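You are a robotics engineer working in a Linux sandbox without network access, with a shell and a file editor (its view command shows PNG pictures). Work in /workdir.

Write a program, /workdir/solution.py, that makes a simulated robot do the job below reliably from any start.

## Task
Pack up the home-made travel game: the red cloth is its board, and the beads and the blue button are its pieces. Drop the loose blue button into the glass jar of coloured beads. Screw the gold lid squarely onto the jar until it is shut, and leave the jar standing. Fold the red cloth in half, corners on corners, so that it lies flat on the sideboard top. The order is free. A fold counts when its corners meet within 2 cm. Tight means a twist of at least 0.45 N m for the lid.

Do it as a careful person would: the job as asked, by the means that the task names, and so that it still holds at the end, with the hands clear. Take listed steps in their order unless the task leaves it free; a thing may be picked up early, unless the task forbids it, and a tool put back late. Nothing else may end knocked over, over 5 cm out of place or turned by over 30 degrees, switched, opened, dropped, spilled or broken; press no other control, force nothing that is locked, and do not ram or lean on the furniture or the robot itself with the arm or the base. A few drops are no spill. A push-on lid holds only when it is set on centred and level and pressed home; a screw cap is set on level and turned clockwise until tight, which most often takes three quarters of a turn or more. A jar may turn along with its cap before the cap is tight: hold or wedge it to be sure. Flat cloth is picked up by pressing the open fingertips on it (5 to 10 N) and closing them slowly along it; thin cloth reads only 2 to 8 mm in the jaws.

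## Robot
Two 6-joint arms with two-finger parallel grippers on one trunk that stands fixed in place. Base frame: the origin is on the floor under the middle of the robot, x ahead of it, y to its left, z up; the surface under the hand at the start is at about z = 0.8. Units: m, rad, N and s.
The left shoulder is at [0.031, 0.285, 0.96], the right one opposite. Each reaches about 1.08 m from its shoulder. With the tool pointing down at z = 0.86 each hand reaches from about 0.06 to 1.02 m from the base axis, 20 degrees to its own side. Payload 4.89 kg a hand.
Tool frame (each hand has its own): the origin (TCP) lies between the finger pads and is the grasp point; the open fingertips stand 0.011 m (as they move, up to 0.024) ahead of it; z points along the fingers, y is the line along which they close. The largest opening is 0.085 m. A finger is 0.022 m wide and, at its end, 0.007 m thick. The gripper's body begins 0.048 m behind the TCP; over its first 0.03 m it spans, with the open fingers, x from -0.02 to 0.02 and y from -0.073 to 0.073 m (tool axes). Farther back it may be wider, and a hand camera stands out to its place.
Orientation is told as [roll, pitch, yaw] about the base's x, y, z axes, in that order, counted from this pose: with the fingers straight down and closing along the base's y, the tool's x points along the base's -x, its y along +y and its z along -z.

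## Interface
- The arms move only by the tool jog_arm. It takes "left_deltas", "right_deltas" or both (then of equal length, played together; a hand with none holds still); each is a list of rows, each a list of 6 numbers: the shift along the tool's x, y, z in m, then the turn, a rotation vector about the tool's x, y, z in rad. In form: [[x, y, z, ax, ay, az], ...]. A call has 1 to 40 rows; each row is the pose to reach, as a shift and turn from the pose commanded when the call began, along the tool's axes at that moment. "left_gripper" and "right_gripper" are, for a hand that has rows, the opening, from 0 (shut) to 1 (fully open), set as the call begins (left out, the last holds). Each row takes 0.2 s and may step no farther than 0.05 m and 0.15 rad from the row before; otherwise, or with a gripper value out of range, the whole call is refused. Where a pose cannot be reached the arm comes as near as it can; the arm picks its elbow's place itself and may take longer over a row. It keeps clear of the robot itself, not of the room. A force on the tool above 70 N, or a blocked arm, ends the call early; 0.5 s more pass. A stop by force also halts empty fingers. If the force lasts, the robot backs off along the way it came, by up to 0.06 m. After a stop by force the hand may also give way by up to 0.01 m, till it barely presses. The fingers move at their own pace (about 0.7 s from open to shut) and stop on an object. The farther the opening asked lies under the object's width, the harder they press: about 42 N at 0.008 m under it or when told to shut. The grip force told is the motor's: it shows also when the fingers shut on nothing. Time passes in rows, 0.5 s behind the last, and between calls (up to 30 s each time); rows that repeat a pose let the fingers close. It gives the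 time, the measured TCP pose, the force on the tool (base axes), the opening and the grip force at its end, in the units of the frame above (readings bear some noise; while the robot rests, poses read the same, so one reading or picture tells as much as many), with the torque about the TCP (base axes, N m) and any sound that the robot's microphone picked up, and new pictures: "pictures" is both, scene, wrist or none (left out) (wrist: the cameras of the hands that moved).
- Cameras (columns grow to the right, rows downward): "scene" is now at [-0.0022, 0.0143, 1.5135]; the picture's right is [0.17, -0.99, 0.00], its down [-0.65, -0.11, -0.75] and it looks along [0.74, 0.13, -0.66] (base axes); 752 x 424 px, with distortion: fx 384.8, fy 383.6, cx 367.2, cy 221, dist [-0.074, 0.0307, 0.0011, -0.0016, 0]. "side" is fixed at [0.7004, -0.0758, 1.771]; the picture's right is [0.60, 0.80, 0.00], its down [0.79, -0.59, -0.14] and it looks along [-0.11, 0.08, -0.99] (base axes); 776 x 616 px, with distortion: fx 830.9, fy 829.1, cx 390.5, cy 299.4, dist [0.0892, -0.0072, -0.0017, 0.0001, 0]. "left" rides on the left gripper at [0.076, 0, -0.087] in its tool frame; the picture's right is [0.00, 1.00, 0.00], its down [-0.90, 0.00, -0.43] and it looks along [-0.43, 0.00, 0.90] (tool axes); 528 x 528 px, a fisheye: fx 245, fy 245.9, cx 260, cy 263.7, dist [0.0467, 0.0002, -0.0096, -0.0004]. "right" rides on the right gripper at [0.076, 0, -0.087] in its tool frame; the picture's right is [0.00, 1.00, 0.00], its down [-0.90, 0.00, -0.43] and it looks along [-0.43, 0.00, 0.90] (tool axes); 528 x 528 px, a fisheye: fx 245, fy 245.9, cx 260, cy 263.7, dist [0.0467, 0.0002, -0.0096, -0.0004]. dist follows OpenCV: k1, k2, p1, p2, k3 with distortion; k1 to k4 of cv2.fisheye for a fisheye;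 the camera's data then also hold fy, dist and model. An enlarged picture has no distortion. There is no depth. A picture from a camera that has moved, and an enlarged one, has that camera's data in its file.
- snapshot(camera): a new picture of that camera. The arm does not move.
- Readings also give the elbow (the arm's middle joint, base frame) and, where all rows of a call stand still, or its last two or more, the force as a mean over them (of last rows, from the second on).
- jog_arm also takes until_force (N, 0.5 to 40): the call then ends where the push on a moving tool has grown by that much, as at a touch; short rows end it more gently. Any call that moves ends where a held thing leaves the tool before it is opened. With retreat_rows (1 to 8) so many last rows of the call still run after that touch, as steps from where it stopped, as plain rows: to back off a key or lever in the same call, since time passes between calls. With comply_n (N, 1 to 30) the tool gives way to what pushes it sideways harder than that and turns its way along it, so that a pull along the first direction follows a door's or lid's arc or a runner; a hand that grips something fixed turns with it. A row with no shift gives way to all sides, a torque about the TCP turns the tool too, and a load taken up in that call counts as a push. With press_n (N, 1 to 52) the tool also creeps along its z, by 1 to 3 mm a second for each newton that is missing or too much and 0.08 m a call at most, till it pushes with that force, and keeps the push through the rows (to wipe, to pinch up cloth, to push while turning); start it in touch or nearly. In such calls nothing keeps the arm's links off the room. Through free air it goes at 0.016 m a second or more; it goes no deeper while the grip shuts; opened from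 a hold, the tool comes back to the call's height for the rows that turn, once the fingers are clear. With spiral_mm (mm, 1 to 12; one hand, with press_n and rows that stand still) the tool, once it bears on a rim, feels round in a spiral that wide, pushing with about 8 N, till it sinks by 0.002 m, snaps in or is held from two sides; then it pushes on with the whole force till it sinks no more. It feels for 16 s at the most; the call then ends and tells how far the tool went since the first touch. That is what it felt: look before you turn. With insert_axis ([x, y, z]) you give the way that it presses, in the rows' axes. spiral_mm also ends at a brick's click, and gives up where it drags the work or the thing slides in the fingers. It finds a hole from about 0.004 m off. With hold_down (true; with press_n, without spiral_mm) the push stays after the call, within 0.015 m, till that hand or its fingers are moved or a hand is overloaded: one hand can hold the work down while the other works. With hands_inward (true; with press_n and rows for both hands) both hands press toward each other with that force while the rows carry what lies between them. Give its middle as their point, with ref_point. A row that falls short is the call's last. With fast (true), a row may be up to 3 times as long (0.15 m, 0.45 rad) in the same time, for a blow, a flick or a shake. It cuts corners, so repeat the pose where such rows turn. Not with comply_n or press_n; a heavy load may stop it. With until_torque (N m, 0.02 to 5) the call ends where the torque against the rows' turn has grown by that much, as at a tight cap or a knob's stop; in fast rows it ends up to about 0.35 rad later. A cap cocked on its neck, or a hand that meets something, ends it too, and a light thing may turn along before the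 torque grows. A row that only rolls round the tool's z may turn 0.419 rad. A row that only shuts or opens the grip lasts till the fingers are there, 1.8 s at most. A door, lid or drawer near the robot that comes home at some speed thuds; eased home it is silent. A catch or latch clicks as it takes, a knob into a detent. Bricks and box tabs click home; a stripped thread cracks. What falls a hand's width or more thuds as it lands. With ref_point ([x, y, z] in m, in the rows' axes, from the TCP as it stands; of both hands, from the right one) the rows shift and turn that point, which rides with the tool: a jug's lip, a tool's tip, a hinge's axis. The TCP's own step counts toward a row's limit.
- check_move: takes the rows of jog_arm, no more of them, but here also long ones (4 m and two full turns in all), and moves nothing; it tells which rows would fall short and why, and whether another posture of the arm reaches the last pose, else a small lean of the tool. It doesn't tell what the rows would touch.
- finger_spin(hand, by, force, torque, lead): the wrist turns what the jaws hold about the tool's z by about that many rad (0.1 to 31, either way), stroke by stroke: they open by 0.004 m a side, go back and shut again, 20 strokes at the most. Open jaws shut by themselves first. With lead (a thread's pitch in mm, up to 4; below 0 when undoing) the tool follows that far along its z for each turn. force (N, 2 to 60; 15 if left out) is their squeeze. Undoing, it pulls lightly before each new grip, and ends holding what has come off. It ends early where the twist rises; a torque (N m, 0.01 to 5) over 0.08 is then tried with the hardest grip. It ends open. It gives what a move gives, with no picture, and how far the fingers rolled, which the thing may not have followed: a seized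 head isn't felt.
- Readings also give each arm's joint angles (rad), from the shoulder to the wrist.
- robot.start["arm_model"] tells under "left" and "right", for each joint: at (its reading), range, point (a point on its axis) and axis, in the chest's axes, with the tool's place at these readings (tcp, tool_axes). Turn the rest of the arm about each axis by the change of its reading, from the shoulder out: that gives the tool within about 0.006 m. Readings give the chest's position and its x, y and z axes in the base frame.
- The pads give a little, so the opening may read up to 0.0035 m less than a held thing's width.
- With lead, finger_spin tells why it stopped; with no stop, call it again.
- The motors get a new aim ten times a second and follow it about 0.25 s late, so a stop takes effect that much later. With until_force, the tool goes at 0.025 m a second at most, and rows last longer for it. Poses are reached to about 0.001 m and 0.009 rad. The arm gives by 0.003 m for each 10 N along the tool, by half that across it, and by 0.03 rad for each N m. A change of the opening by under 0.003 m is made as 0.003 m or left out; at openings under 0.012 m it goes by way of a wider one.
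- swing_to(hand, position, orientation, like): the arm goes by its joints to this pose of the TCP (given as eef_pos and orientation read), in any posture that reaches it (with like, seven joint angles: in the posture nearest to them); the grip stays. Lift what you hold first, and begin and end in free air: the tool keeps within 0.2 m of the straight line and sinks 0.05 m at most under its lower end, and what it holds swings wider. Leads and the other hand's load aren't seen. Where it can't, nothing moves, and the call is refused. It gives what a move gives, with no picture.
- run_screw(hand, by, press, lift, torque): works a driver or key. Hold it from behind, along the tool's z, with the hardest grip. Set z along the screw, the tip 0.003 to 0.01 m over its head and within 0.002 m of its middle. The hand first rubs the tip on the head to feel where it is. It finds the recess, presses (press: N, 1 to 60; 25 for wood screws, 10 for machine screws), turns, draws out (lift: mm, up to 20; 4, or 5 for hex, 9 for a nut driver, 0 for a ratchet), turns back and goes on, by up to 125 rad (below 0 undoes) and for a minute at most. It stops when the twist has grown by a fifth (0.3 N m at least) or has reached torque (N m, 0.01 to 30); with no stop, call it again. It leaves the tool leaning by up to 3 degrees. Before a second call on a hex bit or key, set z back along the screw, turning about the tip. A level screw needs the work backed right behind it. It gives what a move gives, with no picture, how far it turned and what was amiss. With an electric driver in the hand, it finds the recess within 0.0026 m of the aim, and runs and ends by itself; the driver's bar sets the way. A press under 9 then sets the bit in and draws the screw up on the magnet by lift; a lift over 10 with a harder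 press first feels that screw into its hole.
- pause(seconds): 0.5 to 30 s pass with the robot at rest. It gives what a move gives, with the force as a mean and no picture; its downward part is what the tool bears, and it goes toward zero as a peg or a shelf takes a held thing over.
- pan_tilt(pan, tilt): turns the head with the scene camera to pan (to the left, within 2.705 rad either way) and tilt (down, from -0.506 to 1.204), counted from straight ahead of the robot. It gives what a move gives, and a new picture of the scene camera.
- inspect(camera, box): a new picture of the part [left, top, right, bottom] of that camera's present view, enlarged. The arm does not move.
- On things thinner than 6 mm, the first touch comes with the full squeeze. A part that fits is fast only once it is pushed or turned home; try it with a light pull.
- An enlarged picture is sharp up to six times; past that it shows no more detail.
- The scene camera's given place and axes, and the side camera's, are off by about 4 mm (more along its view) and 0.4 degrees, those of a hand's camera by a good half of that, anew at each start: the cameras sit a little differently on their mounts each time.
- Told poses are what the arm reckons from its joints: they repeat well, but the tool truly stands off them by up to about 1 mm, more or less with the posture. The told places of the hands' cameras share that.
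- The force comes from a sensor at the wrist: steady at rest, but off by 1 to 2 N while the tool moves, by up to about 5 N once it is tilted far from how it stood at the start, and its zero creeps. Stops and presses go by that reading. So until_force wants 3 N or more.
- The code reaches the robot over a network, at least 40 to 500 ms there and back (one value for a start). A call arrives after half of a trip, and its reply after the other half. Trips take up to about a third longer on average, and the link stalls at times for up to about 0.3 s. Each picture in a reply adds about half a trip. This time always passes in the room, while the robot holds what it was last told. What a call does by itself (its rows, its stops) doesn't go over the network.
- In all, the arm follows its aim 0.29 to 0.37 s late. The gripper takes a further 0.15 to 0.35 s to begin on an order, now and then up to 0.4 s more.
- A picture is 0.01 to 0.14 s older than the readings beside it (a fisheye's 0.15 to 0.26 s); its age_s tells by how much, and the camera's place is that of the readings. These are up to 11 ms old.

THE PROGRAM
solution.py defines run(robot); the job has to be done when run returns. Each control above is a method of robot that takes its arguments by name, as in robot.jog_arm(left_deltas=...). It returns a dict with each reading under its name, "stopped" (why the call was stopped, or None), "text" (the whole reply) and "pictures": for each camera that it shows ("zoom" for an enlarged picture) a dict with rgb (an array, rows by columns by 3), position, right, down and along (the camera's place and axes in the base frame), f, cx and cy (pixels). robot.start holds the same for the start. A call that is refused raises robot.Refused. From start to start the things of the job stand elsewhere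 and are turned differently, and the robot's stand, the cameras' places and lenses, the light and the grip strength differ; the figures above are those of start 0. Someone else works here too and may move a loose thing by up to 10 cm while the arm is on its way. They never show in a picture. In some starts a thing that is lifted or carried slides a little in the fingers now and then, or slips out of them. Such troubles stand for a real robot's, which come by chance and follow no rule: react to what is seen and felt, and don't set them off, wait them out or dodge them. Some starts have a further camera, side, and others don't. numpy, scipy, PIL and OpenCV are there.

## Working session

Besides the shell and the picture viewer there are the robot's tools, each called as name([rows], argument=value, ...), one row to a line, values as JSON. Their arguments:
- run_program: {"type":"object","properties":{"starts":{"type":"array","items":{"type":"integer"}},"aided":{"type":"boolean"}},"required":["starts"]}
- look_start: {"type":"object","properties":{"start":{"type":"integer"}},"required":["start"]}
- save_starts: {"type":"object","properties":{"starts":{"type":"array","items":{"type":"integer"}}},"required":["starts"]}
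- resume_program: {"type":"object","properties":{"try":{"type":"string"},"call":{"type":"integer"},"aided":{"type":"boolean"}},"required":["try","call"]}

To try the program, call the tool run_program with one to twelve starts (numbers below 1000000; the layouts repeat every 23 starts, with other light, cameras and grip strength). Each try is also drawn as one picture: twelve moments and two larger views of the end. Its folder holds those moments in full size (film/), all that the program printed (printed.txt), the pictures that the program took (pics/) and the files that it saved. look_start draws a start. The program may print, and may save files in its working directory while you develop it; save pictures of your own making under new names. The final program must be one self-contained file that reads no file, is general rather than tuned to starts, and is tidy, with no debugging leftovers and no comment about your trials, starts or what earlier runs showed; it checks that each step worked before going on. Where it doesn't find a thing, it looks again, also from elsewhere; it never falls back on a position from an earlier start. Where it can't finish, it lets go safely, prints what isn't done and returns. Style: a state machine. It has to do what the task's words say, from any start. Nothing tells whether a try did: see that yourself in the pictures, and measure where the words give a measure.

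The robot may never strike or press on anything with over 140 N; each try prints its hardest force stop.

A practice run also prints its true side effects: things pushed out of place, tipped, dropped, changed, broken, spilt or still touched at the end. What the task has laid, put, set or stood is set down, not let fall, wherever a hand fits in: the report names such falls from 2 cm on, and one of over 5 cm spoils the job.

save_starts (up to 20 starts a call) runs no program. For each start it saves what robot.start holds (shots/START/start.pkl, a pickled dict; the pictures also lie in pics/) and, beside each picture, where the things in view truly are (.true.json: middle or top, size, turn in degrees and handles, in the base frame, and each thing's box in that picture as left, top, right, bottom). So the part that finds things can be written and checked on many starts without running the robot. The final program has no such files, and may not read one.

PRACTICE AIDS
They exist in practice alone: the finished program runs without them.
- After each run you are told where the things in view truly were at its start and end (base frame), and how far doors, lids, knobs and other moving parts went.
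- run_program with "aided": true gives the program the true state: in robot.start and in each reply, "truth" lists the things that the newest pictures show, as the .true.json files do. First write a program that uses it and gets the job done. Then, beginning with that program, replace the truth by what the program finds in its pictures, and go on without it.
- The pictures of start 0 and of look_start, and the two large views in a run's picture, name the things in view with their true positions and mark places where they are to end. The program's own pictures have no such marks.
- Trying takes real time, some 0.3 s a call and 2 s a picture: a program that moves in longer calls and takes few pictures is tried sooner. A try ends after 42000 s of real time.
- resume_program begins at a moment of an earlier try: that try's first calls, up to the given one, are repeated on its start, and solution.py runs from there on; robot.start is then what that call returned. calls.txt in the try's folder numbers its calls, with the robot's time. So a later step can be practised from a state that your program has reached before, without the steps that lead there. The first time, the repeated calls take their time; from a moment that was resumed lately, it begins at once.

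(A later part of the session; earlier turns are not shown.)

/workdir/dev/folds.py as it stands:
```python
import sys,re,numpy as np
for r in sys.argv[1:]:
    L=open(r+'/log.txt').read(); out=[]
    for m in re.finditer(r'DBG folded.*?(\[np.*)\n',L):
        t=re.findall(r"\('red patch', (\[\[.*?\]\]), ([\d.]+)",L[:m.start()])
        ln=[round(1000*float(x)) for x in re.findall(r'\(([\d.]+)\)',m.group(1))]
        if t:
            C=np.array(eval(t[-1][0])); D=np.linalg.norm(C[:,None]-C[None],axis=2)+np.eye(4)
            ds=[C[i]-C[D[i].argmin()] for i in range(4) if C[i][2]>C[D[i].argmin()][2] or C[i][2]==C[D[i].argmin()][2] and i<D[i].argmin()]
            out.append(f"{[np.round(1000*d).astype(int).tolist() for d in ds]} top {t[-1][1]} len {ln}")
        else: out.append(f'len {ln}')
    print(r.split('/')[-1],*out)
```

run_program(starts=[120,143,123,124,125,126,127,128,129,130,131,132], aided=true)

```text
start 120: the program ran to its end; ended at 308 s after 140 calls; force stops 0; side effects: none; picture: runs/035_start120/film.png
truly, at the start (base frame, m): button middle [0.83, -0.186, 0.802], turned 92.0 degrees; bead jar middle [1.002, 0.183, 0.854], turned -95.0 degrees; red patch middle [0.72, -0.02, 0.8], its own corners [[0.589, -0.096, 0.8], [0.839, -0.114, 0.8], [0.851, 0.056, 0.8], [0.601, 0.074, 0.8]], 100% lying open; sideboard top top [0.77, 0.15, 0.8], turned -90.0 degrees; press platen middle [0.737, 0.57, 1.048], turned to 55.0 degrees (shut 0.0, open 55.0); press dial middle [0.561, 0.29, 0.85], turned to 0.0 degrees (shut 0.0, open 270.0); press power key middle [0.568, 0.355, 0.832], slid to -0.0 (shut 0.0, open 0.002); heat press middle [0.722, 0.485, 0.867], turned -90.0 degrees
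truly, at the end (base frame, m): button middle [0.999, 0.192, 0.834], turned 55.0 degrees; bead jar middle [0.993, 0.184, 0.854], turned -94.0 degrees; red patch middle [0.662, -0.013, 0.802], its own corners [[0.599, -0.093, 0.8], [0.592, -0.088, 0.809], [0.62, 0.076, 0.805], [0.614, 0.076, 0.8]], 49% lying open; sideboard top top [0.77, 0.15, 0.8], turned -90.0 degrees; press dial middle [0.561, 0.29, 0.85], turned to 0.0 degrees (shut 0.0, open 270.0); press power key middle [0.568, 0.355, 0.832], slid to -0.0 (shut 0.0, open 0.002); heart pattern middle [0.635, -0.38, 0.8], its own corners [[0.525, -0.235, 0.8], [0.535, -0.532, 0.8], [0.745, -0.525, 0.8], [0.735, -0.228, 0.8]], 100% lying open
truly, parts that move: press platen turns from 0 (shut) to 55 (open) degrees: 55 at the start, 55 to 55 on the way, 55 at the end; press dial turns from 0 (shut) to 270 (open) degrees: 0 at the start, 0 to 0 on the way, 0 at the end; press power key slides from 0 (shut) to 2 (open) mm: -0 at the start, -0 to -0 on the way, -0 at the end; small buttons drawer slides from 0 (shut) to 90 (open) mm: 0 at the start, 0 to 0 on the way, 0 at the end; small stones drawer slides from 0 (shut) to 90 (open) mm: 0 at the start, 0 to 0 on the way, 0 at the end; small thread drawer slides from 0 (shut) to 90 (open) mm: 0 at the start, 0 to 0 on the way, 0 at the end; small spares drawer slides from 0 (shut) to 90 (open) mm: 0 at the start, 0 to 0 on the way, 0 at the end; top sideboard drawer slides from 0 (shut) to 408 (open) mm: 0 at the start, 0 to 0 on the way, 0 at the end
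    0.68 N m after 0.69 turns

start 143: the program ran to its end; ended at 308 s after 138 calls; force stops 0; side effects: none; picture: runs/035_start143/film.png
truly, at the start (base frame, m): button middle [0.83, -0.186, 0.802], turned 92.0 degrees; bead jar middle [1.002, 0.183, 0.854], turned -95.0 degrees; red patch middle [0.72, -0.02, 0.8], its own corners [[0.589, -0.096, 0.8], [0.839, -0.114, 0.8], [0.851, 0.056, 0.8], [0.601, 0.074, 0.8]], 100% lying open; sideboard top top [0.77, 0.15, 0.8], turned -90.0 degrees; press dial middle [0.561, 0.29, 0.85], turned to 0.0 degrees (shut 0.0, open 270.0); press power key middle [0.568, 0.355, 0.832], slid to -0.0 (shut 0.0, open 0.002); press platen middle [0.737, 0.57, 1.048], turned to 55.0 degrees (shut 0.0, open 55.0)
truly, at the end (base frame, m): button middle [1.002, 0.189, 0.835], turned 117.0 degrees; bead jar middle [0.992, 0.183, 0.854], turned -95.0 degrees; red patch middle [0.661, -0.015, 0.802], its own corners [[0.599, -0.094, 0.8], [0.593, -0.092, 0.809], [0.616, 0.073, 0.808], [0.613, 0.075, 0.8]], 49% lying open; sideboard top top [0.77, 0.15, 0.8], turned -90.0 degrees; press dial middle [0.561, 0.29, 0.85], turned to 0.0 degrees (shut 0.0, open 270.0); press power key middle [0.568, 0.355, 0.832], slid to -0.0 (shut 0.0, open 0.002); heart pattern middle [0.635, -0.38, 0.8], its own corners [[0.525, -0.235, 0.8], [0.535, -0.532, 0.8], [0.745, -0.525, 0.8], [0.735, -0.228, 0.8]], 100% lying open
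truly, parts that move: press dial turns from 0 (shut) to 270 (open) degrees: 0 at the start, 0 to 0 on the way, 0 at the end; press power key slides from 0 (shut) to 2 (open) mm: -0 at the start, -0 to -0 on the way, -0 at the end; press platen turns from 0 (shut) to 55 (open) degrees: 55 at the start, 55 to 55 on the way, 55 at the end; small buttons drawer slides from 0 (shut) to 90 (open) mm: 0 at the start, 0 to 0 on the way, 0 at the end; small stones drawer slides from 0 (shut) to 90 (open) mm: 0 at the start, 0 to 0 on the way, 0 at the end; small thread drawer slides from 0 (shut) to 90 (open) mm: 0 at the start, 0 to 0 on the way, 0 at the end; small spares drawer slides from 0 (shut) to 90 (open) mm: 0 at the start, 0 to 0 on the way, 0 at the end; top sideboard drawer slides from 0 (shut) to 408 (open) mm: 0 at the start, 0 to 0 on the way, 0 at the end
    0.68 N m after 0.70 turns

start 123: the program ran to its end; ended at 332 s after 151 calls; force stops 0; side effects: none; picture: runs/035_start123/film.png
truly, at the start (base frame, m): button middle [0.909, -0.126, 0.802], turned 104.0 degrees; bead jar middle [0.805, -0.06, 0.854], turned 49.0 degrees; red patch middle [0.62, -0.07, 0.8], its own corners [[0.489, -0.146, 0.8], [0.739, -0.164, 0.8], [0.751, 0.006, 0.8], [0.501, 0.024, 0.8]], 100% lying open; sideboard top top [0.67, 0.1, 0.8], turned -90.0 degrees; press dial middle [0.461, 0.24, 0.85], turned to 0.0 degrees (shut 0.0, open 270.0); press power key middle [0.468, 0.305, 0.832], slid to -0.0 (shut 0.0, open 0.002); press platen middle [0.637, 0.52, 1.048], turned to 55.0 degrees (shut 0.0, open 55.0); heat press middle [0.622, 0.435, 0.867], turned -90.0 degrees; heat press cord middle [0.808, 0.253, 0.813]
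truly, at the end (base frame, m): button middle [0.824, -0.048, 0.832], turned 114.0 degrees; bead jar middle [0.807, -0.06, 0.854], turned 62.0 degrees; red patch middle [0.563, -0.064, 0.802], its own corners [[0.503, -0.146, 0.8], [0.501, -0.143, 0.803], [0.511, 0.022, 0.807], [0.512, 0.024, 0.8]], 49% lying open; sideboard top top [0.67, 0.1, 0.8], turned -90.0 degrees; press dial middle [0.461, 0.24, 0.85], turned to 0.0 degrees (shut 0.0, open 270.0); press power key middle [0.468, 0.305, 0.832], slid to -0.0 (shut 0.0, open 0.002); press platen middle [0.637, 0.52, 1.048], turned to 55.0 degrees (shut 0.0, open 55.0); heart pattern middle [0.535, -0.43, 0.8], its own corners [[0.425, -0.285, 0.8], [0.435, -0.582, 0.8], [0.645, -0.575, 0.8], [0.635, -0.278, 0.8]], 100% lying open; heat press middle [0.622, 0.435, 0.867], turned -90.0 degrees
truly, parts that move: press dial turns from 0 (shut) to 270 (open) degrees: 0 at the start, 0 to 0 on the way, 0 at the end; press power key slides from 0 (shut) to 2 (open) mm: -0 at the start, -0 to -0 on the way, -0 at the end; press platen turns from 0 (shut) to 55 (open) degrees: 55 at the start, 55 to 55 on the way, 55 at the end; small buttons drawer slides from 0 (shut) to 90 (open) mm: 0 at the start, 0 to 0 on the way, 0 at the end; small stones drawer slides from 0 (shut) to 90 (open) mm: 0 at the start, 0 to 0 on the way, 0 at the end; small thread drawer slides from 0 (shut) to 90 (open) mm: 0 at the start, 0 to 0 on the way, 0 at the end; small spares drawer slides from 0 (shut) to 90 (open) mm: 0 at the start, 0 to 0 on the way, 0 at the end; top sideboard drawer slides from 0 (shut) to 408 (open) mm: 0 at the start, 0 to 0 on the way, 0 at the end
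    the lid has not sunk onto the thread
    a move was stopped: stopped in row 9 (left hand): the held thing left the tool; the commanded pose is now the measured one
    0.67 N m after 0.43 turns

start 124: the program ran to its end; ended at 284 s after 126 calls; force stops 0; side effects: none; picture: runs/035_start124/film.png
truly, at the start (base frame, m): button middle [0.771, -0.371, 0.802], turned 89.0 degrees; bead jar middle [0.811, 0.031, 0.854], turned 75.0 degrees; red patch middle [0.671, -0.02, 0.8], its own corners [[0.54, -0.096, 0.8], [0.79, -0.114, 0.8], [0.802, 0.056, 0.8], [0.552, 0.073, 0.8]], 100% lying open; sideboard top top [0.72, 0.15, 0.8], turned -90.0 degrees; press dial middle [0.511, 0.29, 0.85], turned to 0.0 degrees (shut 0.0, open 270.0); press power key middle [0.518, 0.355, 0.832], slid to -0.0 (shut 0.0, open 0.002); press platen middle [0.687, 0.57, 1.048], turned to 55.0 degrees (shut 0.0, open 55.0); heat press middle [0.673, 0.485, 0.867], turned -90.0 degrees; heart pattern middle [0.585, -0.38, 0.8], its own corners [[0.475, -0.235, 0.8], [0.485, -0.532, 0.8], [0.695, -0.525, 0.8], [0.685, -0.228, 0.8]], 100% lying open
truly, at the end (base frame, m): button middle [0.796, 0.025, 0.835], turned 112.0 degrees; bead jar middle [0.813, 0.03, 0.854], turned 74.0 degrees; red patch middle [0.612, -0.013, 0.802], its own corners [[0.551, -0.094, 0.8], [0.545, -0.09, 0.804], [0.568, 0.074, 0.804], [0.563, 0.076, 0.8]], 49% lying open; sideboard top top [0.72, 0.15, 0.8], turned -90.0 degrees; press dial middle [0.511, 0.29, 0.85], turned to 0.0 degrees (shut 0.0, open 270.0); press power key middle [0.518, 0.355, 0.832], slid to -0.0 (shut 0.0, open 0.002); heart pattern middle [0.585, -0.38, 0.8], its own corners [[0.475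, -0.235, 0.8], [0.485, -0.532, 0.8], [0.695, -0.525, 0.8], [0.685, -0.228, 0.8]], 100% lying open; heat press middle [0.673, 0.485, 0.867], turned -90.0 degrees
truly, parts that move: press dial turns from 0 (shut) to 270 (open) degrees: 0 at the start, 0 to 0 on the way, 0 at the end; press power key slides from 0 (shut) to 2 (open) mm: -0 at the start, -0 to -0 on the way, -0 at the end; press platen turns from 0 (shut) to 55 (open) degrees: 55 at the start, 55 to 55 on the way, 55 at the end; small buttons drawer slides from 0 (shut) to 90 (open) mm: 0 at the start, 0 to 0 on the way, 0 at the end; small stones drawer slides from 0 (shut) to 90 (open) mm: 0 at the start, 0 to 0 on the way, 0 at the end; small thread drawer slides from 0 (shut) to 90 (open) mm: 0 at the start, 0 to 0 on the way, 0 at the end; small spares drawer slides from 0 (shut) to 90 (open) mm: 0 at the start, 0 to 0 on the way, 0 at the end; top sideboard drawer slides from 0 (shut) to 408 (open) mm: 0 at the start, 0 to 0 on the way, 0 at the end
    0.66 N m after 0.69 turns

start 125: the program ran to its end; ended at 487 s after 204 calls; force stops 0; side effects: none; picture: runs/035_start125/film.png
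truly, at the start (base frame, m): button middle [0.878, -0.215, 0.802], turned 101.0 degrees; bead jar middle [0.91, -0.108, 0.854], turned 160.0 degrees; red patch middle [0.72, -0.07, 0.8], its own corners [[0.589, -0.146, 0.8], [0.839, -0.164, 0.8], [0.851, 0.006, 0.8], [0.601, 0.023, 0.8]], 100% lying open; sideboard top top [0.77, 0.1, 0.8], turned -90.0 degrees; press dial middle [0.561, 0.24, 0.85], turned to 0.0 degrees (shut 0.0, open 270.0); press platen middle [0.737, 0.52, 1.048], turned to 55.0 degrees (shut 0.0, open 55.0); press power key middle [0.568, 0.305, 0.832], slid to -0.0 (shut 0.0, open 0.002); heat press middle [0.723, 0.435, 0.867], turned -90.0 degrees; heart pattern middle [0.635, -0.43, 0.8], its own corners [[0.525, -0.285, 0.8], [0.535, -0.582, 0.8], [0.745, -0.575, 0.8], [0.735, -0.278, 0.8]], 100% lying open; heat press cord middle [0.908, 0.253, 0.813]
truly, at the end (base frame, m): button middle [0.922, -0.123, 0.835], turned 93.0 degrees; bead jar middle [0.911, -0.108, 0.854], turned 160.0 degrees; red patch middle [0.661, -0.066, 0.802], its own corners [[0.601, -0.147, 0.8], [0.601, -0.146, 0.81], [0.612, 0.019, 0.806], [0.611, 0.022, 0.8]], 49% lying open; sideboard top top [0.77, 0.1, 0.8], turned -90.0 degrees; press dial middle [0.561, 0.24, 0.85], turned to 0.0 degrees (shut 0.0, open 270.0); press power key middle [0.568, 0.305, 0.832], slid to -0.0 (shut 0.0, open 0.002)
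truly, parts that move: press dial turns from 0 (shut) to 270 (open) degrees: 0 at the start, 0 to 0 on the way, 0 at the end; press platen turns from 0 (shut) to 55 (open) degrees: 55 at the start, 55 to 55 on the way, 55 at the end; press power key slides from 0 (shut) to 2 (open) mm: -0 at the start, -0 to -0 on the way, -0 at the end; small buttons drawer slides from 0 (shut) to 90 (open) mm: 0 at the start, 0 to 0 on the way, 0 at the end; small stones drawer slides from 0 (shut) to 90 (open) mm: 0 at the start, 0 to 0 on the way, 0 at the end; small thread drawer slides from 0 (shut) to 90 (open) mm: 0 at the start, 0 to 0 on the way, 0 at the end; small spares drawer slides from 0 (shut) to 90 (open) mm: 0 at the start, 0 to 0 on the way, 0 at the end; top sideboard drawer slides from 0 (shut) to 408 (open) mm: 0 at the start, 0 to 0 on the way, 0 at the end
    the jaws read 0.0 mm, which is not the button
    a move was stopped: stopped in row 8 (left hand): the held thing left the tool; the commanded pose is now the measured one
    0.66 N m after 0.70 turns
    a move was stopped: stopped in row 5 (right hand): the held thing left the tool; the commanded pose is now the measured one

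start 126: the program ran to its end; ended at 305 s after 128 calls; force stops 0; side effects: none; picture: runs/035_start126/film.png
truly, at the start (base frame, m): button middle [0.525, -0.204, 0.802], turned -48.0 degrees; bead jar middle [0.781, -0.219, 0.854], turned 68.0 degrees; red patch middle [0.67, -0.02, 0.8], its own corners [[0.539, -0.096, 0.8], [0.789, -0.114, 0.8], [0.801, 0.056, 0.8], [0.551, 0.074, 0.8]], 100% lying open; sideboard top top [0.72, 0.15, 0.8], turned -90.0 degrees; press dial middle [0.511, 0.29, 0.85], turned to 0.0 degrees (shut 0.0, open 270.0); heart pattern middle [0.585, -0.38, 0.8], its own corners [[0.475, -0.235, 0.8], [0.485, -0.532, 0.8], [0.695, -0.525, 0.8], [0.685, -0.228, 0.8]], 100% lying open; press power key middle [0.518, 0.355, 0.832], slid to -0.0 (shut 0.0, open 0.002)
truly, at the end (base frame, m): button middle [0.795, -0.229, 0.833], turned 114.0 degrees; bead jar middle [0.784, -0.219, 0.854], turned 64.0 degrees; red patch middle [0.614, -0.014, 0.802], its own corners [[0.551, -0.095, 0.8], [0.547, -0.089, 0.807], [0.575, 0.074, 0.805], [0.565, 0.075, 0.8]], 49% lying open; sideboard top top [0.72, 0.15, 0.8], turned -90.0 degrees; press dial middle [0.511, 0.29, 0.85], turned to 0.0 degrees (shut 0.0, open 270.0); press power key middle [0.518, 0.355, 0.832], slid to -0.0 (shut 0.0, open 0.002); heart pattern middle [0.585, -0.38, 0.8], its own corners [[0.475, -0.235, 0.8], [0.485, -0.532, 0.8], [0.695, -0.525, 0.8], [0.685, -0.228, 0.8]], 100% lying open
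truly, parts that move: press dial turns from 0 (shut) to 270 (open) degrees: 0 at the start, 0 to 0 on the way, 0 at the end; press power key slides from 0 (shut) to 2 (open) mm: -0 at the start, -0 to -0 on the way, -0 at the end; small buttons drawer slides from 0 (shut) to 90 (open) mm: 0 at the start, 0 to 0 on the way, 0 at the end; small stones drawer slides from 0 (shut) to 90 (open) mm: 0 at the start, 0 to 0 on the way, 0 at the end; small thread drawer slides from 0 (shut) to 90 (open) mm: 0 at the start, 0 to 0 on the way, 0 at the end; small spares drawer slides from 0 (shut) to 90 (open) mm: 0 at the start, 0 to 0 on the way, 0 at the end; top sideboard drawer slides from 0 (shut) to 408 (open) mm: 0 at the start, 0 to 0 on the way, 0 at the end; press platen turns from 0 (shut) to 55 (open) degrees: 55 at the start, 55 to 55 on the way, 55 at the end
    0.67 N m after 0.70 turns

start 127: the program ran to its end; ended at 302 s after 155 calls; force stops 0; side effects: none; picture: runs/035_start127/film.png
truly, at the start (base frame, m): button middle [0.772, -0.323, 0.802], turned -45.0 degrees; bead jar middle [0.821, -0.085, 0.854], turned 170.0 degrees; red patch middle [0.62, -0.07, 0.8], its own corners [[0.489, -0.146, 0.8], [0.739, -0.164, 0.8], [0.751, 0.006, 0.8], [0.501, 0.024, 0.8]], 100% lying open; sideboard top top [0.67, 0.1, 0.8], turned -90.0 degrees; thread spool middle [0.82, -0.491, 0.892], turned -90.0 degrees; heart pattern middle [0.535, -0.43, 0.8], its own corners [[0.425, -0.285, 0.8], [0.435, -0.582, 0.8], [0.645, -0.575, 0.8], [0.635, -0.278, 0.8]], 100% lying open; small buttons drawer middle [0.851, -0.409, 0.885], slid to 0.0 (shut 0.0, open 0.09); small thread drawer middle [0.851, -0.511, 0.885], slid to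 0.0 (shut 0.0, open 0.09); trimmings box middle [0.855, -0.46, 0.864], turned -90.0 degrees; press dial middle [0.461, 0.24, 0.85], turned to 0.0 degrees (shut 0.0, open 270.0); small stones drawer middle [0.851, -0.409, 0.822], slid to 0.0 (shut 0.0, open 0.09); small spares drawer middle [0.851, -0.511, 0.822], slid to 0.0 (shut 0.0, open 0.09); press power key middle [0.468, 0.305, 0.832], slid to -0.0 (shut 0.0, open 0.002); pen pot middle [0.86, -0.23, 0.849], turned -90.0 degrees; press platen middle [0.637, 0.52, 1.048], turned to 55.0 degrees (shut 0.0, open 55.0)
truly, at the end (base frame, m): button middle [0.821, -0.08, 0.835], turned -59.0 degrees; bead jar middle [0.822, -0.085, 0.854], turned 169.0 degrees; red patch middle [0.56, -0.065, 0.802], its own corners [[0.5, -0.147, 0.8], [0.501, -0.145, 0.804], [0.517, 0.02, 0.806], [0.507, 0.022, 0.8]], 49% lying open; sideboard top top [0.67, 0.1, 0.8], turned -90.0 degrees; press dial middle [0.461, 0.24, 0.85], turned to 0.0 degrees (shut 0.0, open 270.0); press power key middle [0.468, 0.305, 0.832], slid to -0.0 (shut 0.0, open 0.002); press platen middle [0.637, 0.52, 1.048], turned to 55.0 degrees (shut 0.0, open 55.0); heat press middle [0.622, 0.435, 0.867], turned -90.0 degrees; heart pattern middle [0.535, -0.43, 0.8], its own corners [[0.425, -0.285, 0.8], [0.435, -0.582, 0.8], [0.645, -0.575, 0.8], [0.635, -0.278, 0.8]], 100% lying open
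truly, parts that move: small buttons drawer slides from 0 (shut) to 90 (open) mm: 0 at the start, 0 to 0 on the way, 0 at the end; small thread drawer slides from 0 (shut) to 90 (open) mm: 0 at the start, 0 to 0 on the way, 0 at the end; press dial turns from 0 (shut) to 270 (open) degrees: 0 at the start, 0 to 0 on the way, 0 at the end; small stones drawer slides from 0 (shut) to 90 (open) mm: 0 at the start, 0 to 0 on the way, 0 at the end; small spares drawer slides from 0 (shut) to 90 (open) mm: 0 at the start, 0 to 0 on the way, 0 at the end; press power key slides from 0 (shut) to 2 (open) mm: -0 at the start, -0 to -0 on the way, -0 at the end; press platen turns from 0 (shut) to 55 (open) degrees: 55 at the start, 55 to 55 on the way, 55 at the end; top sideboard drawer slides from 0 (shut) to 408 (open) mm: 0 at the start, 0 to 0 on the way, 0 at the end
    a move was stopped: stopped in row 8 (right hand): the held thing left the tool; the commanded pose is now the measured one
    0.74 N m after 0.70 turns

start 128: the program ran to its end; ended at 319 s after 148 calls; force stops 0; side effects: none; picture: runs/035_start128/film.png
truly, at the start (base frame, m): button middle [0.747, -0.391, 0.802], turned -134.0 degrees; bead jar middle [0.893, -0.081, 0.854], turned 81.0 degrees; red patch middle [0.67, -0.02, 0.8], its own corners [[0.539, -0.096, 0.8], [0.789, -0.114, 0.8], [0.801, 0.056, 0.8], [0.551, 0.073, 0.8]], 100% lying open; sideboard top top [0.72, 0.15, 0.8], turned -90.0 degrees; heart pattern middle [0.585, -0.38, 0.8], its own corners [[0.475, -0.235, 0.8], [0.485, -0.532, 0.8], [0.695, -0.525, 0.8], [0.685, -0.228, 0.8]], 100% lying open; press dial middle [0.511, 0.29, 0.85], turned to 0.0 degrees (shut 0.0, open 270.0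); press power key middle [0.518, 0.355, 0.832], slid to -0.0 (shut 0.0, open 0.002); thread spool middle [0.87, -0.441, 0.892], turned -90.0 degrees; small buttons drawer middle [0.901, -0.359, 0.885], slid to 0.0 (shut 0.0, open 0.09); press platen middle [0.687, 0.57, 1.048], turned to 55.0 degrees (shut 0.0, open 55.0); pot lid middle [0.874, -0.347, 0.83], turned -90.0 degrees; small thread drawer middle [0.901, -0.461, 0.885], slid to 0.0 (shut 0.0, open 0.09); trimmings box middle [0.905, -0.41, 0.864], turned -90.0 degrees; pen pot middle [0.91, -0.18, 0.849], turned -90.0 degrees; small stones drawer middle [0.901, -0.359, 0.822], slid to 0.0 (shut 0.0, open 0.09); heat press middle [0.673, 0.485, 0.867], turned -90.0 degrees
truly, at the end (base frame, m): button middle [0.892, -0.08, 0.834], turned -157.0 degrees; bead jar middle [0.895, -0.078, 0.854], turned 81.0 degrees; red patch middle [0.611, -0.018, 0.802], its own corners [[0.551, -0.099, 0.8], [0.549, -0.097, 0.809], [0.556, 0.069, 0.808], [0.562, 0.071, 0.8]], 50% lying open; sideboard top top [0.72, 0.15, 0.8], turned -90.0 degrees; press dial middle [0.511, 0.29, 0.85], turned to 0.0 degrees (shut 0.0, open 270.0); press power key middle [0.518, 0.355, 0.832], slid to -0.0 (shut 0.0, open 0.002); heart pattern middle [0.585, -0.38, 0.8], its own corners [[0.475, -0.235, 0.8], [0.485, -0.532, 0.8], [0.695, -0.525, 0.8], [0.685, -0.228, 0.8]], 100% lying open; heat press middle [0.673, 0.485, 0.867], turned -90.0 degrees
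truly, parts that move: press dial turns from 0 (shut) to 270 (open) degrees: 0 at the start, 0 to 0 on the way, 0 at the end; press power key slides from 0 (shut) to 2 (open) mm: -0 at the start, -0 to -0 on the way, -0 at the end; small buttons drawer slides from 0 (shut) to 90 (open) mm: 0 at the start, 0 to 0 on the way, 0 at the end; press platen turns from 0 (shut) to 55 (open) degrees: 55 at the start, 55 to 55 on the way, 55 at the end; small thread drawer slides from 0 (shut) to 90 (open) mm: 0 at the start, 0 to 0 on the way, 0 at the end; small stones drawer slides from 0 (shut) to 90 (open) mm: 0 at the start, 0 to 0 on the way, 0 at the end; small spares drawer slides from 0 (shut) to 90 (open) mm: 0 at the start, 0 to 0 on the way, 0 at the end; top sideboard drawer slides from 0 (shut) to 408 (open) mm: 0 at the start, 0 to 0 on the way, 0 at the end
    a move was stopped: stopped in row 20 (right hand): the held thing left the tool; the commanded pose is now the measured one
    0.67 N m after 0.69 turns

start 129: the program ran to its end; ended at 298 s after 145 calls; force stops 0; side effects: none; picture: runs/035_start129/film.png
truly, at the start (base frame, m): button middle [0.723, -0.279, 0.802], turned 99.0 degrees; bead jar middle [0.843, 0.03, 0.854], turned 121.0 degrees; red patch middle [0.67, 0.03, 0.8], its own corners [[0.539, -0.046, 0.8], [0.789, -0.064, 0.8], [0.801, 0.106, 0.8], [0.551, 0.123, 0.8]], 100% lying open; sideboard top top [0.72, 0.2, 0.8], turned -90.0 degrees; press dial middle [0.511, 0.34, 0.85], turned to 0.0 degrees (shut 0.0, open 270.0); press power key middle [0.518, 0.405, 0.832], slid to -0.0 (shut 0.0, open 0.002); heart pattern middle [0.585, -0.33, 0.8], its own corners [[0.475, -0.185, 0.8], [0.485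, -0.482, 0.8], [0.695, -0.475, 0.8], [0.685, -0.178, 0.8]], 100% lying open; press platen middle [0.687, 0.62, 1.048], turned to 55.0 degrees (shut 0.0, open 55.0); heat press middle [0.673, 0.535, 0.867], turned -90.0 degrees
truly, at the end (base frame, m): button middle [0.858, 0.029, 0.834], turned 110.0 degrees; bead jar middle [0.845, 0.031, 0.854], turned 124.0 degrees; red patch middle [0.611, 0.031, 0.802], its own corners [[0.547, -0.047, 0.8], [0.554, -0.049, 0.805], [0.571, 0.117, 0.806], [0.563, 0.122, 0.8]], 49% lying open; sideboard top top [0.72, 0.2, 0.8], turned -90.0 degrees; press dial middle [0.511, 0.34, 0.85], turned to 0.0 degrees (shut 0.0, open 270.0); press power key middle [0.518, 0.405, 0.832], slid to -0.0 (shut 0.0, open 0.002); heart pattern middle [0.585, -0.33, 0.8], its own corners [[0.475, -0.185, 0.8], [0.485, -0.482, 0.8], [0.695, -0.475, 0.8], [0.685, -0.178, 0.8]], 100% lying open
truly, parts that move: press dial turns from 0 (shut) to 270 (open) degrees: 0 at the start, 0 to 0 on the way, 0 at the end; press power key slides from 0 (shut) to 2 (open) mm: -0 at the start, -0 to -0 on the way, -0 at the end; press platen turns from 0 (shut) to 55 (open) degrees: 55 at the start, 55 to 55 on the way, 55 at the end; small buttons drawer slides from 0 (shut) to 90 (open) mm: 0 at the start, 0 to 0 on the way, 0 at the end; small stones drawer slides from 0 (shut) to 90 (open) mm: 0 at the start, 0 to 0 on the way, 0 at the end; small thread drawer slides from 0 (shut) to 90 (open) mm: 0 at the start, 0 to 0 on the way, 0 at the end; small spares drawer slides from 0 (shut) to 90 (open) mm: 0 at the start, 0 to 0 on the way, 0 at the end; top sideboard drawer slides from 0 (shut) to 408 (open) mm: 0 at the start, 0 to 0 on the way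, 0 at the end
    the button is 9.5 cm from where it was
    0.68 N m after 0.70 turns

start 130: the program ran to its end; ended at 378 s after 176 calls; force stops 0; side effects: none; picture: runs/035_start130/film.png
truly, at the start (base frame, m): button middle [0.796, -0.355, 0.802], turned 4.0 degrees; bead jar middle [0.839, 0.018, 0.854], turned 32.0 degrees; red patch middle [0.67, -0.02, 0.8], its own corners [[0.539, -0.096, 0.8], [0.789, -0.114, 0.8], [0.801, 0.056, 0.8], [0.551, 0.074, 0.8]], 100% lying open; sideboard top top [0.72, 0.15, 0.8], turned -90.0 degrees; press dial middle [0.511, 0.29, 0.85], turned to 0.0 degrees (shut 0.0, open 270.0); press power key middle [0.518, 0.355, 0.832], slid to -0.0 (shut 0.0, open 0.002)
truly, at the end (base frame, m): button middle [0.853, 0.025, 0.833], turned -66.0 degrees; bead jar middle [0.84, 0.018, 0.854], turned 32.0 degrees; red patch middle [0.612, -0.014, 0.802], its own corners [[0.549, -0.094, 0.8], [0.543, -0.09, 0.81], [0.567, 0.074, 0.806], [0.563, 0.075, 0.8]], 49% lying open; sideboard top top [0.72, 0.15, 0.8], turned -90.0 degrees; press dial middle [0.511, 0.29, 0.85], turned to 0.0 degrees (shut 0.0, open 270.0); press power key middle [0.518, 0.355, 0.832], slid to -0.0 (shut 0.0, open 0.002); heart pattern middle [0.585, -0.38, 0.8], its own corners [[0.475, -0.235, 0.8], [0.485, -0.532, 0.8], [0.695, -0.525, 0.8], [0.685, -0.228, 0.8]], 100% lying open; heat press middle [0.672, 0.485, 0.867], turned -90.0 degrees
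truly, parts that move: press dial turns from 0 (shut) to 270 (open) degrees: 0 at the start, 0 to 0 on the way, 0 at the end; press power key slides from 0 (shut) to 2 (open) mm: -0 at the start, -0 to -0 on the way, -0 at the end; small buttons drawer slides from 0 (shut) to 90 (open) mm: 0 at the start, 0 to 0 on the way, 0 at the end; small stones drawer slides from 0 (shut) to 90 (open) mm: 0 at the start, 0 to 0 on the way, 0 at the end; small thread drawer slides from 0 (shut) to 90 (open) mm: 0 at the start, 0 to 0 on the way, 0 at the end; small spares drawer slides from 0 (shut) to 90 (open) mm: 0 at the start, 0 to 0 on the way, 0 at the end; top sideboard drawer slides from 0 (shut) to 408 (open) mm: 0 at the start, 0 to 0 on the way, 0 at the end; press platen turns from 0 (shut) to 55 (open) degrees: 55 at the start, 55 to 55 on the way, 55 at the end
    a move was stopped: stopped in row 8 (left hand): the held thing left the tool; the commanded pose is now the measured one
    a move was stopped: stopped in row 15 (right hand): the held thing left the tool; the commanded pose is now the measured one
    0.67 N m after 0.69 turns

start 131: the program ran to its end; ended at 362 s after 147 calls; force stops 0; side effects: none; picture: runs/035_start131/film.png
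truly, at the start (base frame, m): button middle [0.747, -0.439, 0.802], turned -28.0 degrees; bead jar middle [0.812, 0.015, 0.854], turned -168.0 degrees; red patch middle [0.67, -0.02, 0.8], its own corners [[0.54, -0.096, 0.8], [0.789, -0.114, 0.8], [0.801, 0.056, 0.8], [0.551, 0.073, 0.8]], 100% lying open; sideboard top top [0.72, 0.15, 0.8], turned -90.0 degrees; press dial middle [0.511, 0.29, 0.85], turned to 0.0 degrees (shut 0.0, open 270.0); press power key middle [0.518, 0.355, 0.832], slid to -0.0 (shut 0.0, open 0.002); press platen middle [0.687, 0.57, 1.048], turned to 55.0 degrees (shut 0.0, open 55.0); heat press middle [0.673, 0.485, 0.867], turned -90.0 degrees; heart pattern middle [0.585, -0.38, 0.8], its own corners [[0.475, -0.235, 0.8], [0.485, -0.532, 0.8], [0.695, -0.525, 0.8], [0.685, -0.228, 0.8]], 100% lying open
truly, at the end (base frame, m): button middle [0.829, 0.005, 0.834], turned -83.0 degrees; bead jar middle [0.814, 0.014, 0.854], turned -172.0 degrees; red patch middle [0.612, -0.015, 0.802], its own corners [[0.551, -0.096, 0.8], [0.547, -0.093, 0.81], [0.566, 0.072, 0.81], [0.563, 0.074, 0.8]], 49% lying open; sideboard top top [0.72, 0.15, 0.8], turned -90.0 degrees; press dial middle [0.511, 0.29, 0.85], turned to 0.0 degrees (shut 0.0, open 270.0); press power key middle [0.518, 0.355, 0.832], slid to -0.0 (shut 0.0, open 0.002); heart pattern middle [0.585, -0.38, 0.8], its own corners [[0.475, -0.235, 0.8], [0.485, -0.532, 0.8], [0.695, -0.525, 0.8], [0.685, -0.228, 0.8]], 100% lying open; heat press middle [0.673, 0.485, 0.867], turned -90.0 degrees
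truly, parts that move: press dial turns from 0 (shut) to 270 (open) degrees: 0 at the start, 0 to 0 on the way, 0 at the end; press power key slides from 0 (shut) to 2 (open) mm: -0 at the start, -0 to -0 on the way, -0 at the end; press platen turns from 0 (shut) to 55 (open) degrees: 55 at the start, 55 to 55 on the way, 55 at the end; small buttons drawer slides from 0 (shut) to 90 (open) mm: 0 at the start, 0 to 0 on the way, 0 at the end; small stones drawer slides from 0 (shut) to 90 (open) mm: 0 at the start, 0 to 0 on the way, 0 at the end; small thread drawer slides from 0 (shut) to 90 (open) mm: 0 at the start, 0 to 0 on the way, 0 at the end; small spares drawer slides from 0 (shut) to 90 (open) mm: 0 at the start, 0 to 0 on the way, 0 at the end; top sideboard drawer slides from 0 (shut) to 408 (open) mm: 0 at the start, 0 to 0 on the way, 0 at the end
    a move was stopped: stopped in row 8 (left hand): the held thing left the tool; the commanded pose is now the measured one
    0.66 N m after 0.70 turns

start 132: the program ran to its end; ended at 512 s after 220 calls; force stops 0; side effects: none; picture: runs/035_start132/film.png
truly, at the start (base frame, m): button middle [0.868, -0.268, 0.802], turned 147.0 degrees; bead jar middle [0.805, -0.052, 0.854], turned -174.0 degrees; red patch middle [0.62, -0.02, 0.8], its own corners [[0.489, -0.096, 0.8], [0.739, -0.114, 0.8], [0.751, 0.056, 0.8], [0.501, 0.073, 0.8]], 100% lying open; sideboard top top [0.67, 0.15, 0.8], turned -90.0 degrees; press dial middle [0.461, 0.29, 0.85], turned to 0.0 degrees (shut 0.0, open 270.0); heart pattern middle [0.535, -0.38, 0.8], its own corners [[0.425, -0.235, 0.8], [0.435, -0.532, 0.8], [0.645, -0.525, 0.8], [0.635, -0.228, 0.8]], 100% lying open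; small buttons drawer middle [0.851, -0.359, 0.885], slid to 0.0 (shut 0.0, open 0.09); thread spool middle [0.82, -0.441, 0.892], turned -90.0 degrees; pot lid middle [0.824, -0.347, 0.83], turned -90.0 degrees; pen pot middle [0.86, -0.18, 0.849], turned -90.0 degrees; press power key middle [0.468, 0.355, 0.832], slid to -0.0 (shut 0.0, open 0.002); small thread drawer middle [0.851, -0.461, 0.885], slid to 0.0 (shut 0.0, open 0.09); trimmings box middle [0.855, -0.41, 0.864], turned -90.0 degrees; small stones drawer middle [0.851, -0.359, 0.822], slid to 0.0 (shut 0.0, open 0.09)
truly, at the end (base frame, m): button middle [0.82, -0.068, 0.832], turned -147.0 degrees; bead jar middle [0.807, -0.052, 0.854], turned -175.0 degrees; red patch middle [0.561, -0.016, 0.802], its own corners [[0.498, -0.096, 0.8], [0.495, -0.093, 0.807], [0.514, 0.071, 0.806], [0.513, 0.074, 0.8]], 49% lying open; sideboard top top [0.67, 0.15, 0.8], turned -90.0 degrees; press dial middle [0.461, 0.29, 0.85], turned to 0.0 degrees (shut 0.0, open 270.0); press power key middle [0.468, 0.355, 0.832], slid to -0.0 (shut 0.0, open 0.002); heart pattern middle [0.535, -0.38, 0.8], its own corners [[0.425, -0.235, 0.8], [0.435, -0.532, 0.8], [0.645, -0.525, 0.8], [0.635, -0.228, 0.8]], 100% lying open; heat press middle [0.623, 0.485, 0.867], turned -90.0 degrees; press platen middle [0.637, 0.57, 1.048], turned to 55.0 degrees (shut 0.0, open 55.0)
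truly, parts that move: press dial turns from 0 (shut) to 270 (open) degrees: 0 at the start, 0 to 0 on the way, 0 at the end; small buttons drawer slides from 0 (shut) to 90 (open) mm: 0 at the start, 0 to 0 on the way, 0 at the end; press power key slides from 0 (shut) to 2 (open) mm: -0 at the start, -0 to -0 on the way, -0 at the end; small thread drawer slides from 0 (shut) to 90 (open) mm: 0 at the start, 0 to 0 on the way, 0 at the end; small stones drawer slides from 0 (shut) to 90 (open) mm: 0 at the start, 0 to 0 on the way, 0 at the end; small spares drawer slides from 0 (shut) to 90 (open) mm: 0 at the start, 0 to 0 on the way, 0 at the end; top sideboard drawer slides from 0 (shut) to 408 (open) mm: 0 at the start, 0 to 0 on the way, 0 at the end; press platen turns from 0 (shut) to 55 (open) degrees: 55 at the start, 55 to 55 on the way, 55 at the end
    a move was stopped: stopped in row 6 (right hand): the held thing left the tool; the commanded pose is now the measured one
    a move was stopped: stopped in row 30 (right hand): the held thing left the tool; the commanded pose is now the measured one
    0.70 N m after 0.70 turns
    a move was stopped: stopped in row 11 (right hand): the held thing left the tool; the commanded pose is now the measured one
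    a move was stopped: stopped in row 5 (right hand): the held thing left the tool; the commanded pose is now the measured one
```

```bash
cd /workdir; cat dev/lg.sh dev/st.sh dev/tr.py; for r in runs/035_*; do echo $r $(grep -o "('lid', [^)]*)" $r/log.txt | tail -1); done; python3 dev/folds.py runs/035_*; grep -n " s: \|^    " runs/035_start123/log.txt
```

```text
# lg.sh run from to : log lines between two calls
awk -v a="$2" -v b="$3" '/^#/{n=substr($1,2)+0} n>=a&&n<=b' /workdir/runs/$1/log.txt | grep -v "snapshot\|'left_gripper': 1.0, 'right\|^DBG {" | sed -e 's/the force on the tool changed by as much.*/TOUCH/' -e "s/; the commanded pose.*//" -e "s/left_gripper\|right_gripper/g/g" -e "s/[{}']//g" -e 's/, /,/g' | { if [ -z "$4" ]; then sed -e "s/(red patch[^)]*)//"; else sed -e "s/(\(bead jar\|lid\|button\)[^)]*)//g"; fi; } | uniq | cut -c1-220
# st.sh run state [n-th] : the log of a state
awk -v s="$2" -v k="${3:-1}" '/^[0-9]+ s: /{on=0; if($3==s && ++c==k) on=1} on' /workdir/runs/$1/log.txt | grep -v "^DBG\|snapshot" | sed -e "s/('red patch[^)]*)//" -e "s/('button[^)]*)//" -e "s/, /,/g" -e "s/left_gripper\|right_gripper/g/g" -e "s/[{}']//g" -e 's/stopped in\|the force on the tool changed.*//g' | cut -c1-170
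import sys,re,numpy as np
last={};st=''
for l in open(f'/workdir/runs/{sys.argv[1]}/log.txt'):
    if re.match(r'\d+ s: ',l): st=l.split()[2]
    if l.startswith('#'): n=l.split()[0]
    if l.startswith('    ') : print(n,st,l.strip()[:60])
    if l.startswith('  TRUE') and len(l)>9:
        for t in eval('['+l[7:].replace(') (','),(')+']'):
            p=np.array(t[1]); k=t[0]
            if k in sys.argv[2:] and (k not in last or abs(p-last[k]).max()>0.005): print(n,st,k,np.round(p.mean(0),3).tolist() if p.ndim>1 else t[1],t[2]); last[k]=p
runs/035_start120 ('lid', [0.993, 0.184, 0.904], 0)
runs/035_start123 ('lid', [0.807, -0.06, 0.904], 0)
runs/035_start124 ('lid', [0.813, 0.03, 0.904], 0)
runs/035_start125 ('lid', [0.911, -0.108, 0.904], 0)
runs/035_start126 ('lid', [0.784, -0.219, 0.904], 0)
runs/035_start127 ('lid', [0.822, -0.085, 0.904], 0)
runs/035_start128 ('lid', [0.895, -0.078, 0.904], 0)
runs/035_start129 ('lid', [0.845, 0.031, 0.904], 0)
runs/035_start130 ('lid', [0.84, 0.018, 0.904], 0)
runs/035_start131 ('lid', [0.814, 0.014, 0.904], 0)
runs/035_start132 ('lid', [0.807, -0.052, 0.904], 0)
runs/035_start143 ('lid', [0.992, 0.183, 0.904], 0)
035_start120 [[-7, 5, 9], [6, 0, 5]] top 0.815 len [115, 125]
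035_start123 [[-2, 3, 3], [-1, -2, 7]] top 0.815 len [120, 115]
035_start124 [[-6, 4, 4], [5, -2, 4]] top 0.814 len [115, 122]
035_start125 [[0, 1, 10], [1, -3, 6]] top 0.815 len [115, 115]
035_start126 [[-4, 6, 7], [10, -1, 5]] top 0.815 len [117, 121]
035_start127 [[1, 2, 4], [10, -2, 6]] top 0.814 len [115, 116]
035_start128 [[-2, 2, 9], [-6, -2, 8]] top 0.815 len [123, 114]
035_start129 [[7, -2, 5], [8, -5, 6]] top 0.814 len [116, 115]
035_start130 [[-6, 4, 10], [4, -1, 6]] top 0.816 len [115, 122]
035_start131 [[-4, 3, 10], [3, -2, 10]] top 0.815 len [115, 122]
035_start132 [[-3, 3, 7], [1, -3, 6]] top 0.815 len [115, 120]
035_start143 [[-6, 2, 9], [3, -2, 8]] top 0.815 len [116, 124]
1:0 s: find_board
2:0 s: survey
27:14 s: choose
29:14 s: bring_jar
45:43 s: choose
47:43 s: pick_button
48:43 s: draw_button_out
58:62 s: pick_button
69:74 s: drop_button
77:88 s: check_button
82:92 s: choose
84:92 s: bring_lid
85:92 s: hold_jar
96:114 s: pick_lid
105:127 s: seat_lid
113:    the lid has not sunk onto the thread
114:160 s: recover
116:    a move was stopped: stopped in row 9 (left hand): the held thing left the tool; the commanded pose is now the measured one
121:174 s: survey
146:193 s: choose
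148:193 s: bring_lid
149:193 s: hold_jar
161:221 s: screw_lid
170:238 s: tighten_lid
179:    0.67 N m after 0.43 turns
187:258 s: choose
189:258 s: pinch_cloth
205:273 s: fold_cloth
221:283 s: smooth_corners
234:296 s: check_fold
242:298 s: choose
244:298 s: return_jar
260:326 s: choose
262:326 s: finish
```

```bash
cd /workdir; sh dev/st.sh 035_start123 pick_lid;  sh dev/st.sh 035_start123 seat_lid; sh dev/st.sh 035_start123 recover; sh dev/st.sh 035_start123 screw_lid; python3 dev/tr.py 035_start123 lid "bead jar"; echo; grep -n " s: \|^    " runs/035_start125/log.txt | head -24; python3 dev/tr.py 035_start125 button; python3 dev/tr.py 034_start116 button
```

```text
114 s: pick_lid
#56 119.0 l n20 g: 1.0 p[0.819,0.0804,0.9209] o[0.002,0.007,-0.218] F[0.1,0.1,0.0] T0.01 w0.0853 g0.0 
  TRUE  (bead jar,[0.589,0.102,0.854],0)  (lid,[0.82,0.08,0.807],0)
#58 122.5 l n7 until_force: 8 p[0.821,0.0796,0.8619] o[-0.004,-0.004,-0.225] F[-0.2,0.3,0.2] T0.0 w0.0853 g0.0 
  TRUE  (bead jar,[0.589,0.102,0.854],0)  (lid,[0.82,0.08,0.807],0)
#60 125.2 l n6 until_force: 8 p[0.8206,0.0794,0.821] o[0.005,-0.002,-0.218] F[0.2,-0.3,0.0] T0.02 w0.0853 g0.0 
#61 127.3 l n1 g: 0.0 p[0.8205,0.0793,0.8213] o[0.005,-0.002,-0.216] F[0.0,-0.4,0.1] T0.02 w0.0605 g38.0 
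127 s: seat_lid
#62 137.8 l n34  p[0.5875,0.1033,0.9487] o[0.0,0.0,1.855] F[0.2,-0.2,-0.4] T0.01 w0.0605 g38.6 
  TRUE  (bead jar,[0.589,0.102,0.854],0)  (lid,[0.588,0.102,0.93],1)
#64 141.0 l n14 until_force: 3 p[0.5883,0.1035,0.9259] o[0.0,0.0,1.855] F[0.6,-0.8,-0.6] T0.0 w0.0605 g38.6 STOP  row 12 (left hand): 
#65 142.7 l n5 press_n: 4 p[0.5883,0.1035,0.9259] o[0.0,0.0,1.855] F[0.2,-0.4,2.8] T0.01 w0.0605 g38.7 
#66 159.8 l n5 press_n: 8,spiral_mm: 6 p[0.5868,0.1007,0.9265] o[-0.016,-0.009,1.836] F[6.8,6.9,8.7] T0.01 w0.0605 g38.3 
  EX [the left tool went since the first touch: [-0.0017,-0.0028,0.0004]]
    the lid has not sunk onto the thread
160 s: recover
#67 165.4 l n33  p[0.6474,0.1081,0.9418] o[0.001,0.0,1.298] F[0.3,-0.3,-0.2] T0.01 w0.0 g31.0 STOP  row 9 (left hand): the held thing left the tool; the commanded pose is
    a move was stopped:  row 9 (left hand): the held thing left the tool; the commanded pose is now the measured one
#68 166.7 l n3  p[0.647,0.108,0.9999] o[0.001,0.0,1.298] F[-0.4,0.1,-0.1] T0.0 w0.0 g30.9 
#69 170.0 l n13  p[0.3299,0.2793,1.1003] o[0.0,0.002,0.005] F[0.1,-0.5,0.3] T-0.01 w0.0 g30.9 
#70 171.4 r n1 g: 1.0 p[0.5914,0.0948,0.836] o[0.016,1.323,-1.286] F[1.7,-0.3,-1.8] T0.16 w0.0853 g0.1 
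#71 174.3 r n11  p[0.6119,0.0195,1.0005] o[0.016,1.321,-1.288] F[2.6,-0.8,-1.8] T0.25 w0.0853 g0.1 
221 s: screw_lid
#93 222.6 l n1 g: 0.824 p[0.5854,0.1103,0.9694] o[0.0,0.0,1.866] F[0.2,-0.2,0.1] T0.01 w0.07 g0.1 
#94 223.6 l n1  p[0.5841,0.1112,0.9696] o[0.0,0.0,1.866] F[0.1,0.3,-0.1] T0.0 w0.07 g0.0 
#95 226.3 l n10 until_force: 6 p[0.5852,0.1111,0.921] o[0.0,0.0,1.866] F[0.2,0.1,0.4] T0.02 w0.07 g0.1 
#96 228.6 l n1 g: 0.0 p[0.585,0.1111,0.9213] o[0.004,0.0,1.867] F[0.1,0.1,0.4] T0.02 w0.0612 g39.0 
#97 231.1 l n9 press_n: 6,until_torque: 0.25 p[0.5857,0.1113,0.9207] o[0.002,0.004,1.075] F[-1.0,-2.2,6.8] T0.08 w0.0612 g39.2 
#98 233.6 l n9 press_n: 6,until_torque: 0.25 p[0.5857,0.1111,0.9203] o[-0.002,0.0,0.27] F[2.2,-3.0,5.9] T0.06 w0.0612 g38.4 
#99 236.4 l n9 press_n: 6,until_torque: 0.25 p[0.5854,0.1106,0.9198] o[0.0,-0.005,-0.531] F[1.6,-2.8,4.2] T0.05 w0.0612 g38.3 
#100 238.0 l n9 press_n: 6,until_torque: 0.25 p[0.5853,0.1104,0.9195] o[0.001,0.0,-0.847] F[-0.6,0.7,0.7] T-0.43 w0.0612 g38.3 STOP  row 5 (left hand): the torque grew by
#2 survey bead jar [0.805, -0.06, 0.854] 0
#2 survey lid [0.82, 0.08, 0.807] 0
#24 bring_jar bead jar [0.591, 0.102, 0.854] 0
#63 seat_lid lid [0.588, 0.102, 0.93] 1
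#66 seat_lid the lid has not sunk onto the thread
#67 recover a move was stopped: stopped in row 9 (left hand): the held t
#73 survey bead jar [0.587, 0.11, 0.854] 0
#73 survey lid [0.587, 0.11, 0.906] 0
#108 tighten_lid 0.67 N m after 0.43 turns
#149 return_jar bead jar [0.807, -0.06, 0.854] 0
#149 return_jar lid [0.807, -0.06, 0.904] 0

1:0 s: find_board
2:0 s: survey
27:18 s: choose
29:18 s: bring_jar
45:53 s: choose
47:53 s: pick_button
58:    the jaws read 0.0 mm, which is not the button
59:71 s: recover
61:74 s: survey
86:94 s: choose
88:94 s: pick_button
100:119 s: drop_button
108:137 s: check_button
113:141 s: choose
115:141 s: bring_lid
126:    a move was stopped: stopped in row 8 (left hand): the held thing left the tool; the commanded pose is now the measured one
127:165 s: recover
131:171 s: survey
156:192 s: choose
158:192 s: bring_lid
174:225 s: hold_jar
186:252 s: pick_lid
195:269 s: seat_lid
202:283 s: screw_lid
#2 survey button [0.878, -0.215, 0.802] 0
#32 pick_button the jaws read 0.0 mm, which is not the button
#35 survey button [0.795, -0.233, 0.802] 0
#56 drop_button button [0.71, 0.112, 0.949] 14
#62 check_button button [0.703, 0.088, 0.836] 8
#70 bring_lid a move was stopped: stopped in row 8 (left hand): the held t
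#139 tighten_lid 0.66 N m after 0.70 turns
#176 return_jar a move was stopped: stopped in row 5 (right hand): the held 
#202 return_jar button [0.922, -0.123, 0.835] 10
#2 survey button [0.847, -0.107, 0.802] 0
#32 pick_button the jaws read 0.0 mm, which is not the button
#35 survey button [0.896, -0.048, 0.802] 0
#53 draw_button_out button [0.83, -0.048, 0.802] 0
#63 drop_button button [0.656, 0.163, 0.947] 15
#69 check_button button [0.655, 0.165, 0.835] 26
#113 tighten_lid 0.68 N m after 0.70 turns
#150 return_jar a move was stopped: stopped in row 11 (right hand): the held
#154 survey button [0.738, 0.104, 0.832] 16
#172 return_jar a move was stopped: stopped in row 11 (right hand): the held
#176 survey button [0.816, 0.054, 0.832] 13
#198 return_jar button [0.931, -0.018, 0.831] 13
```

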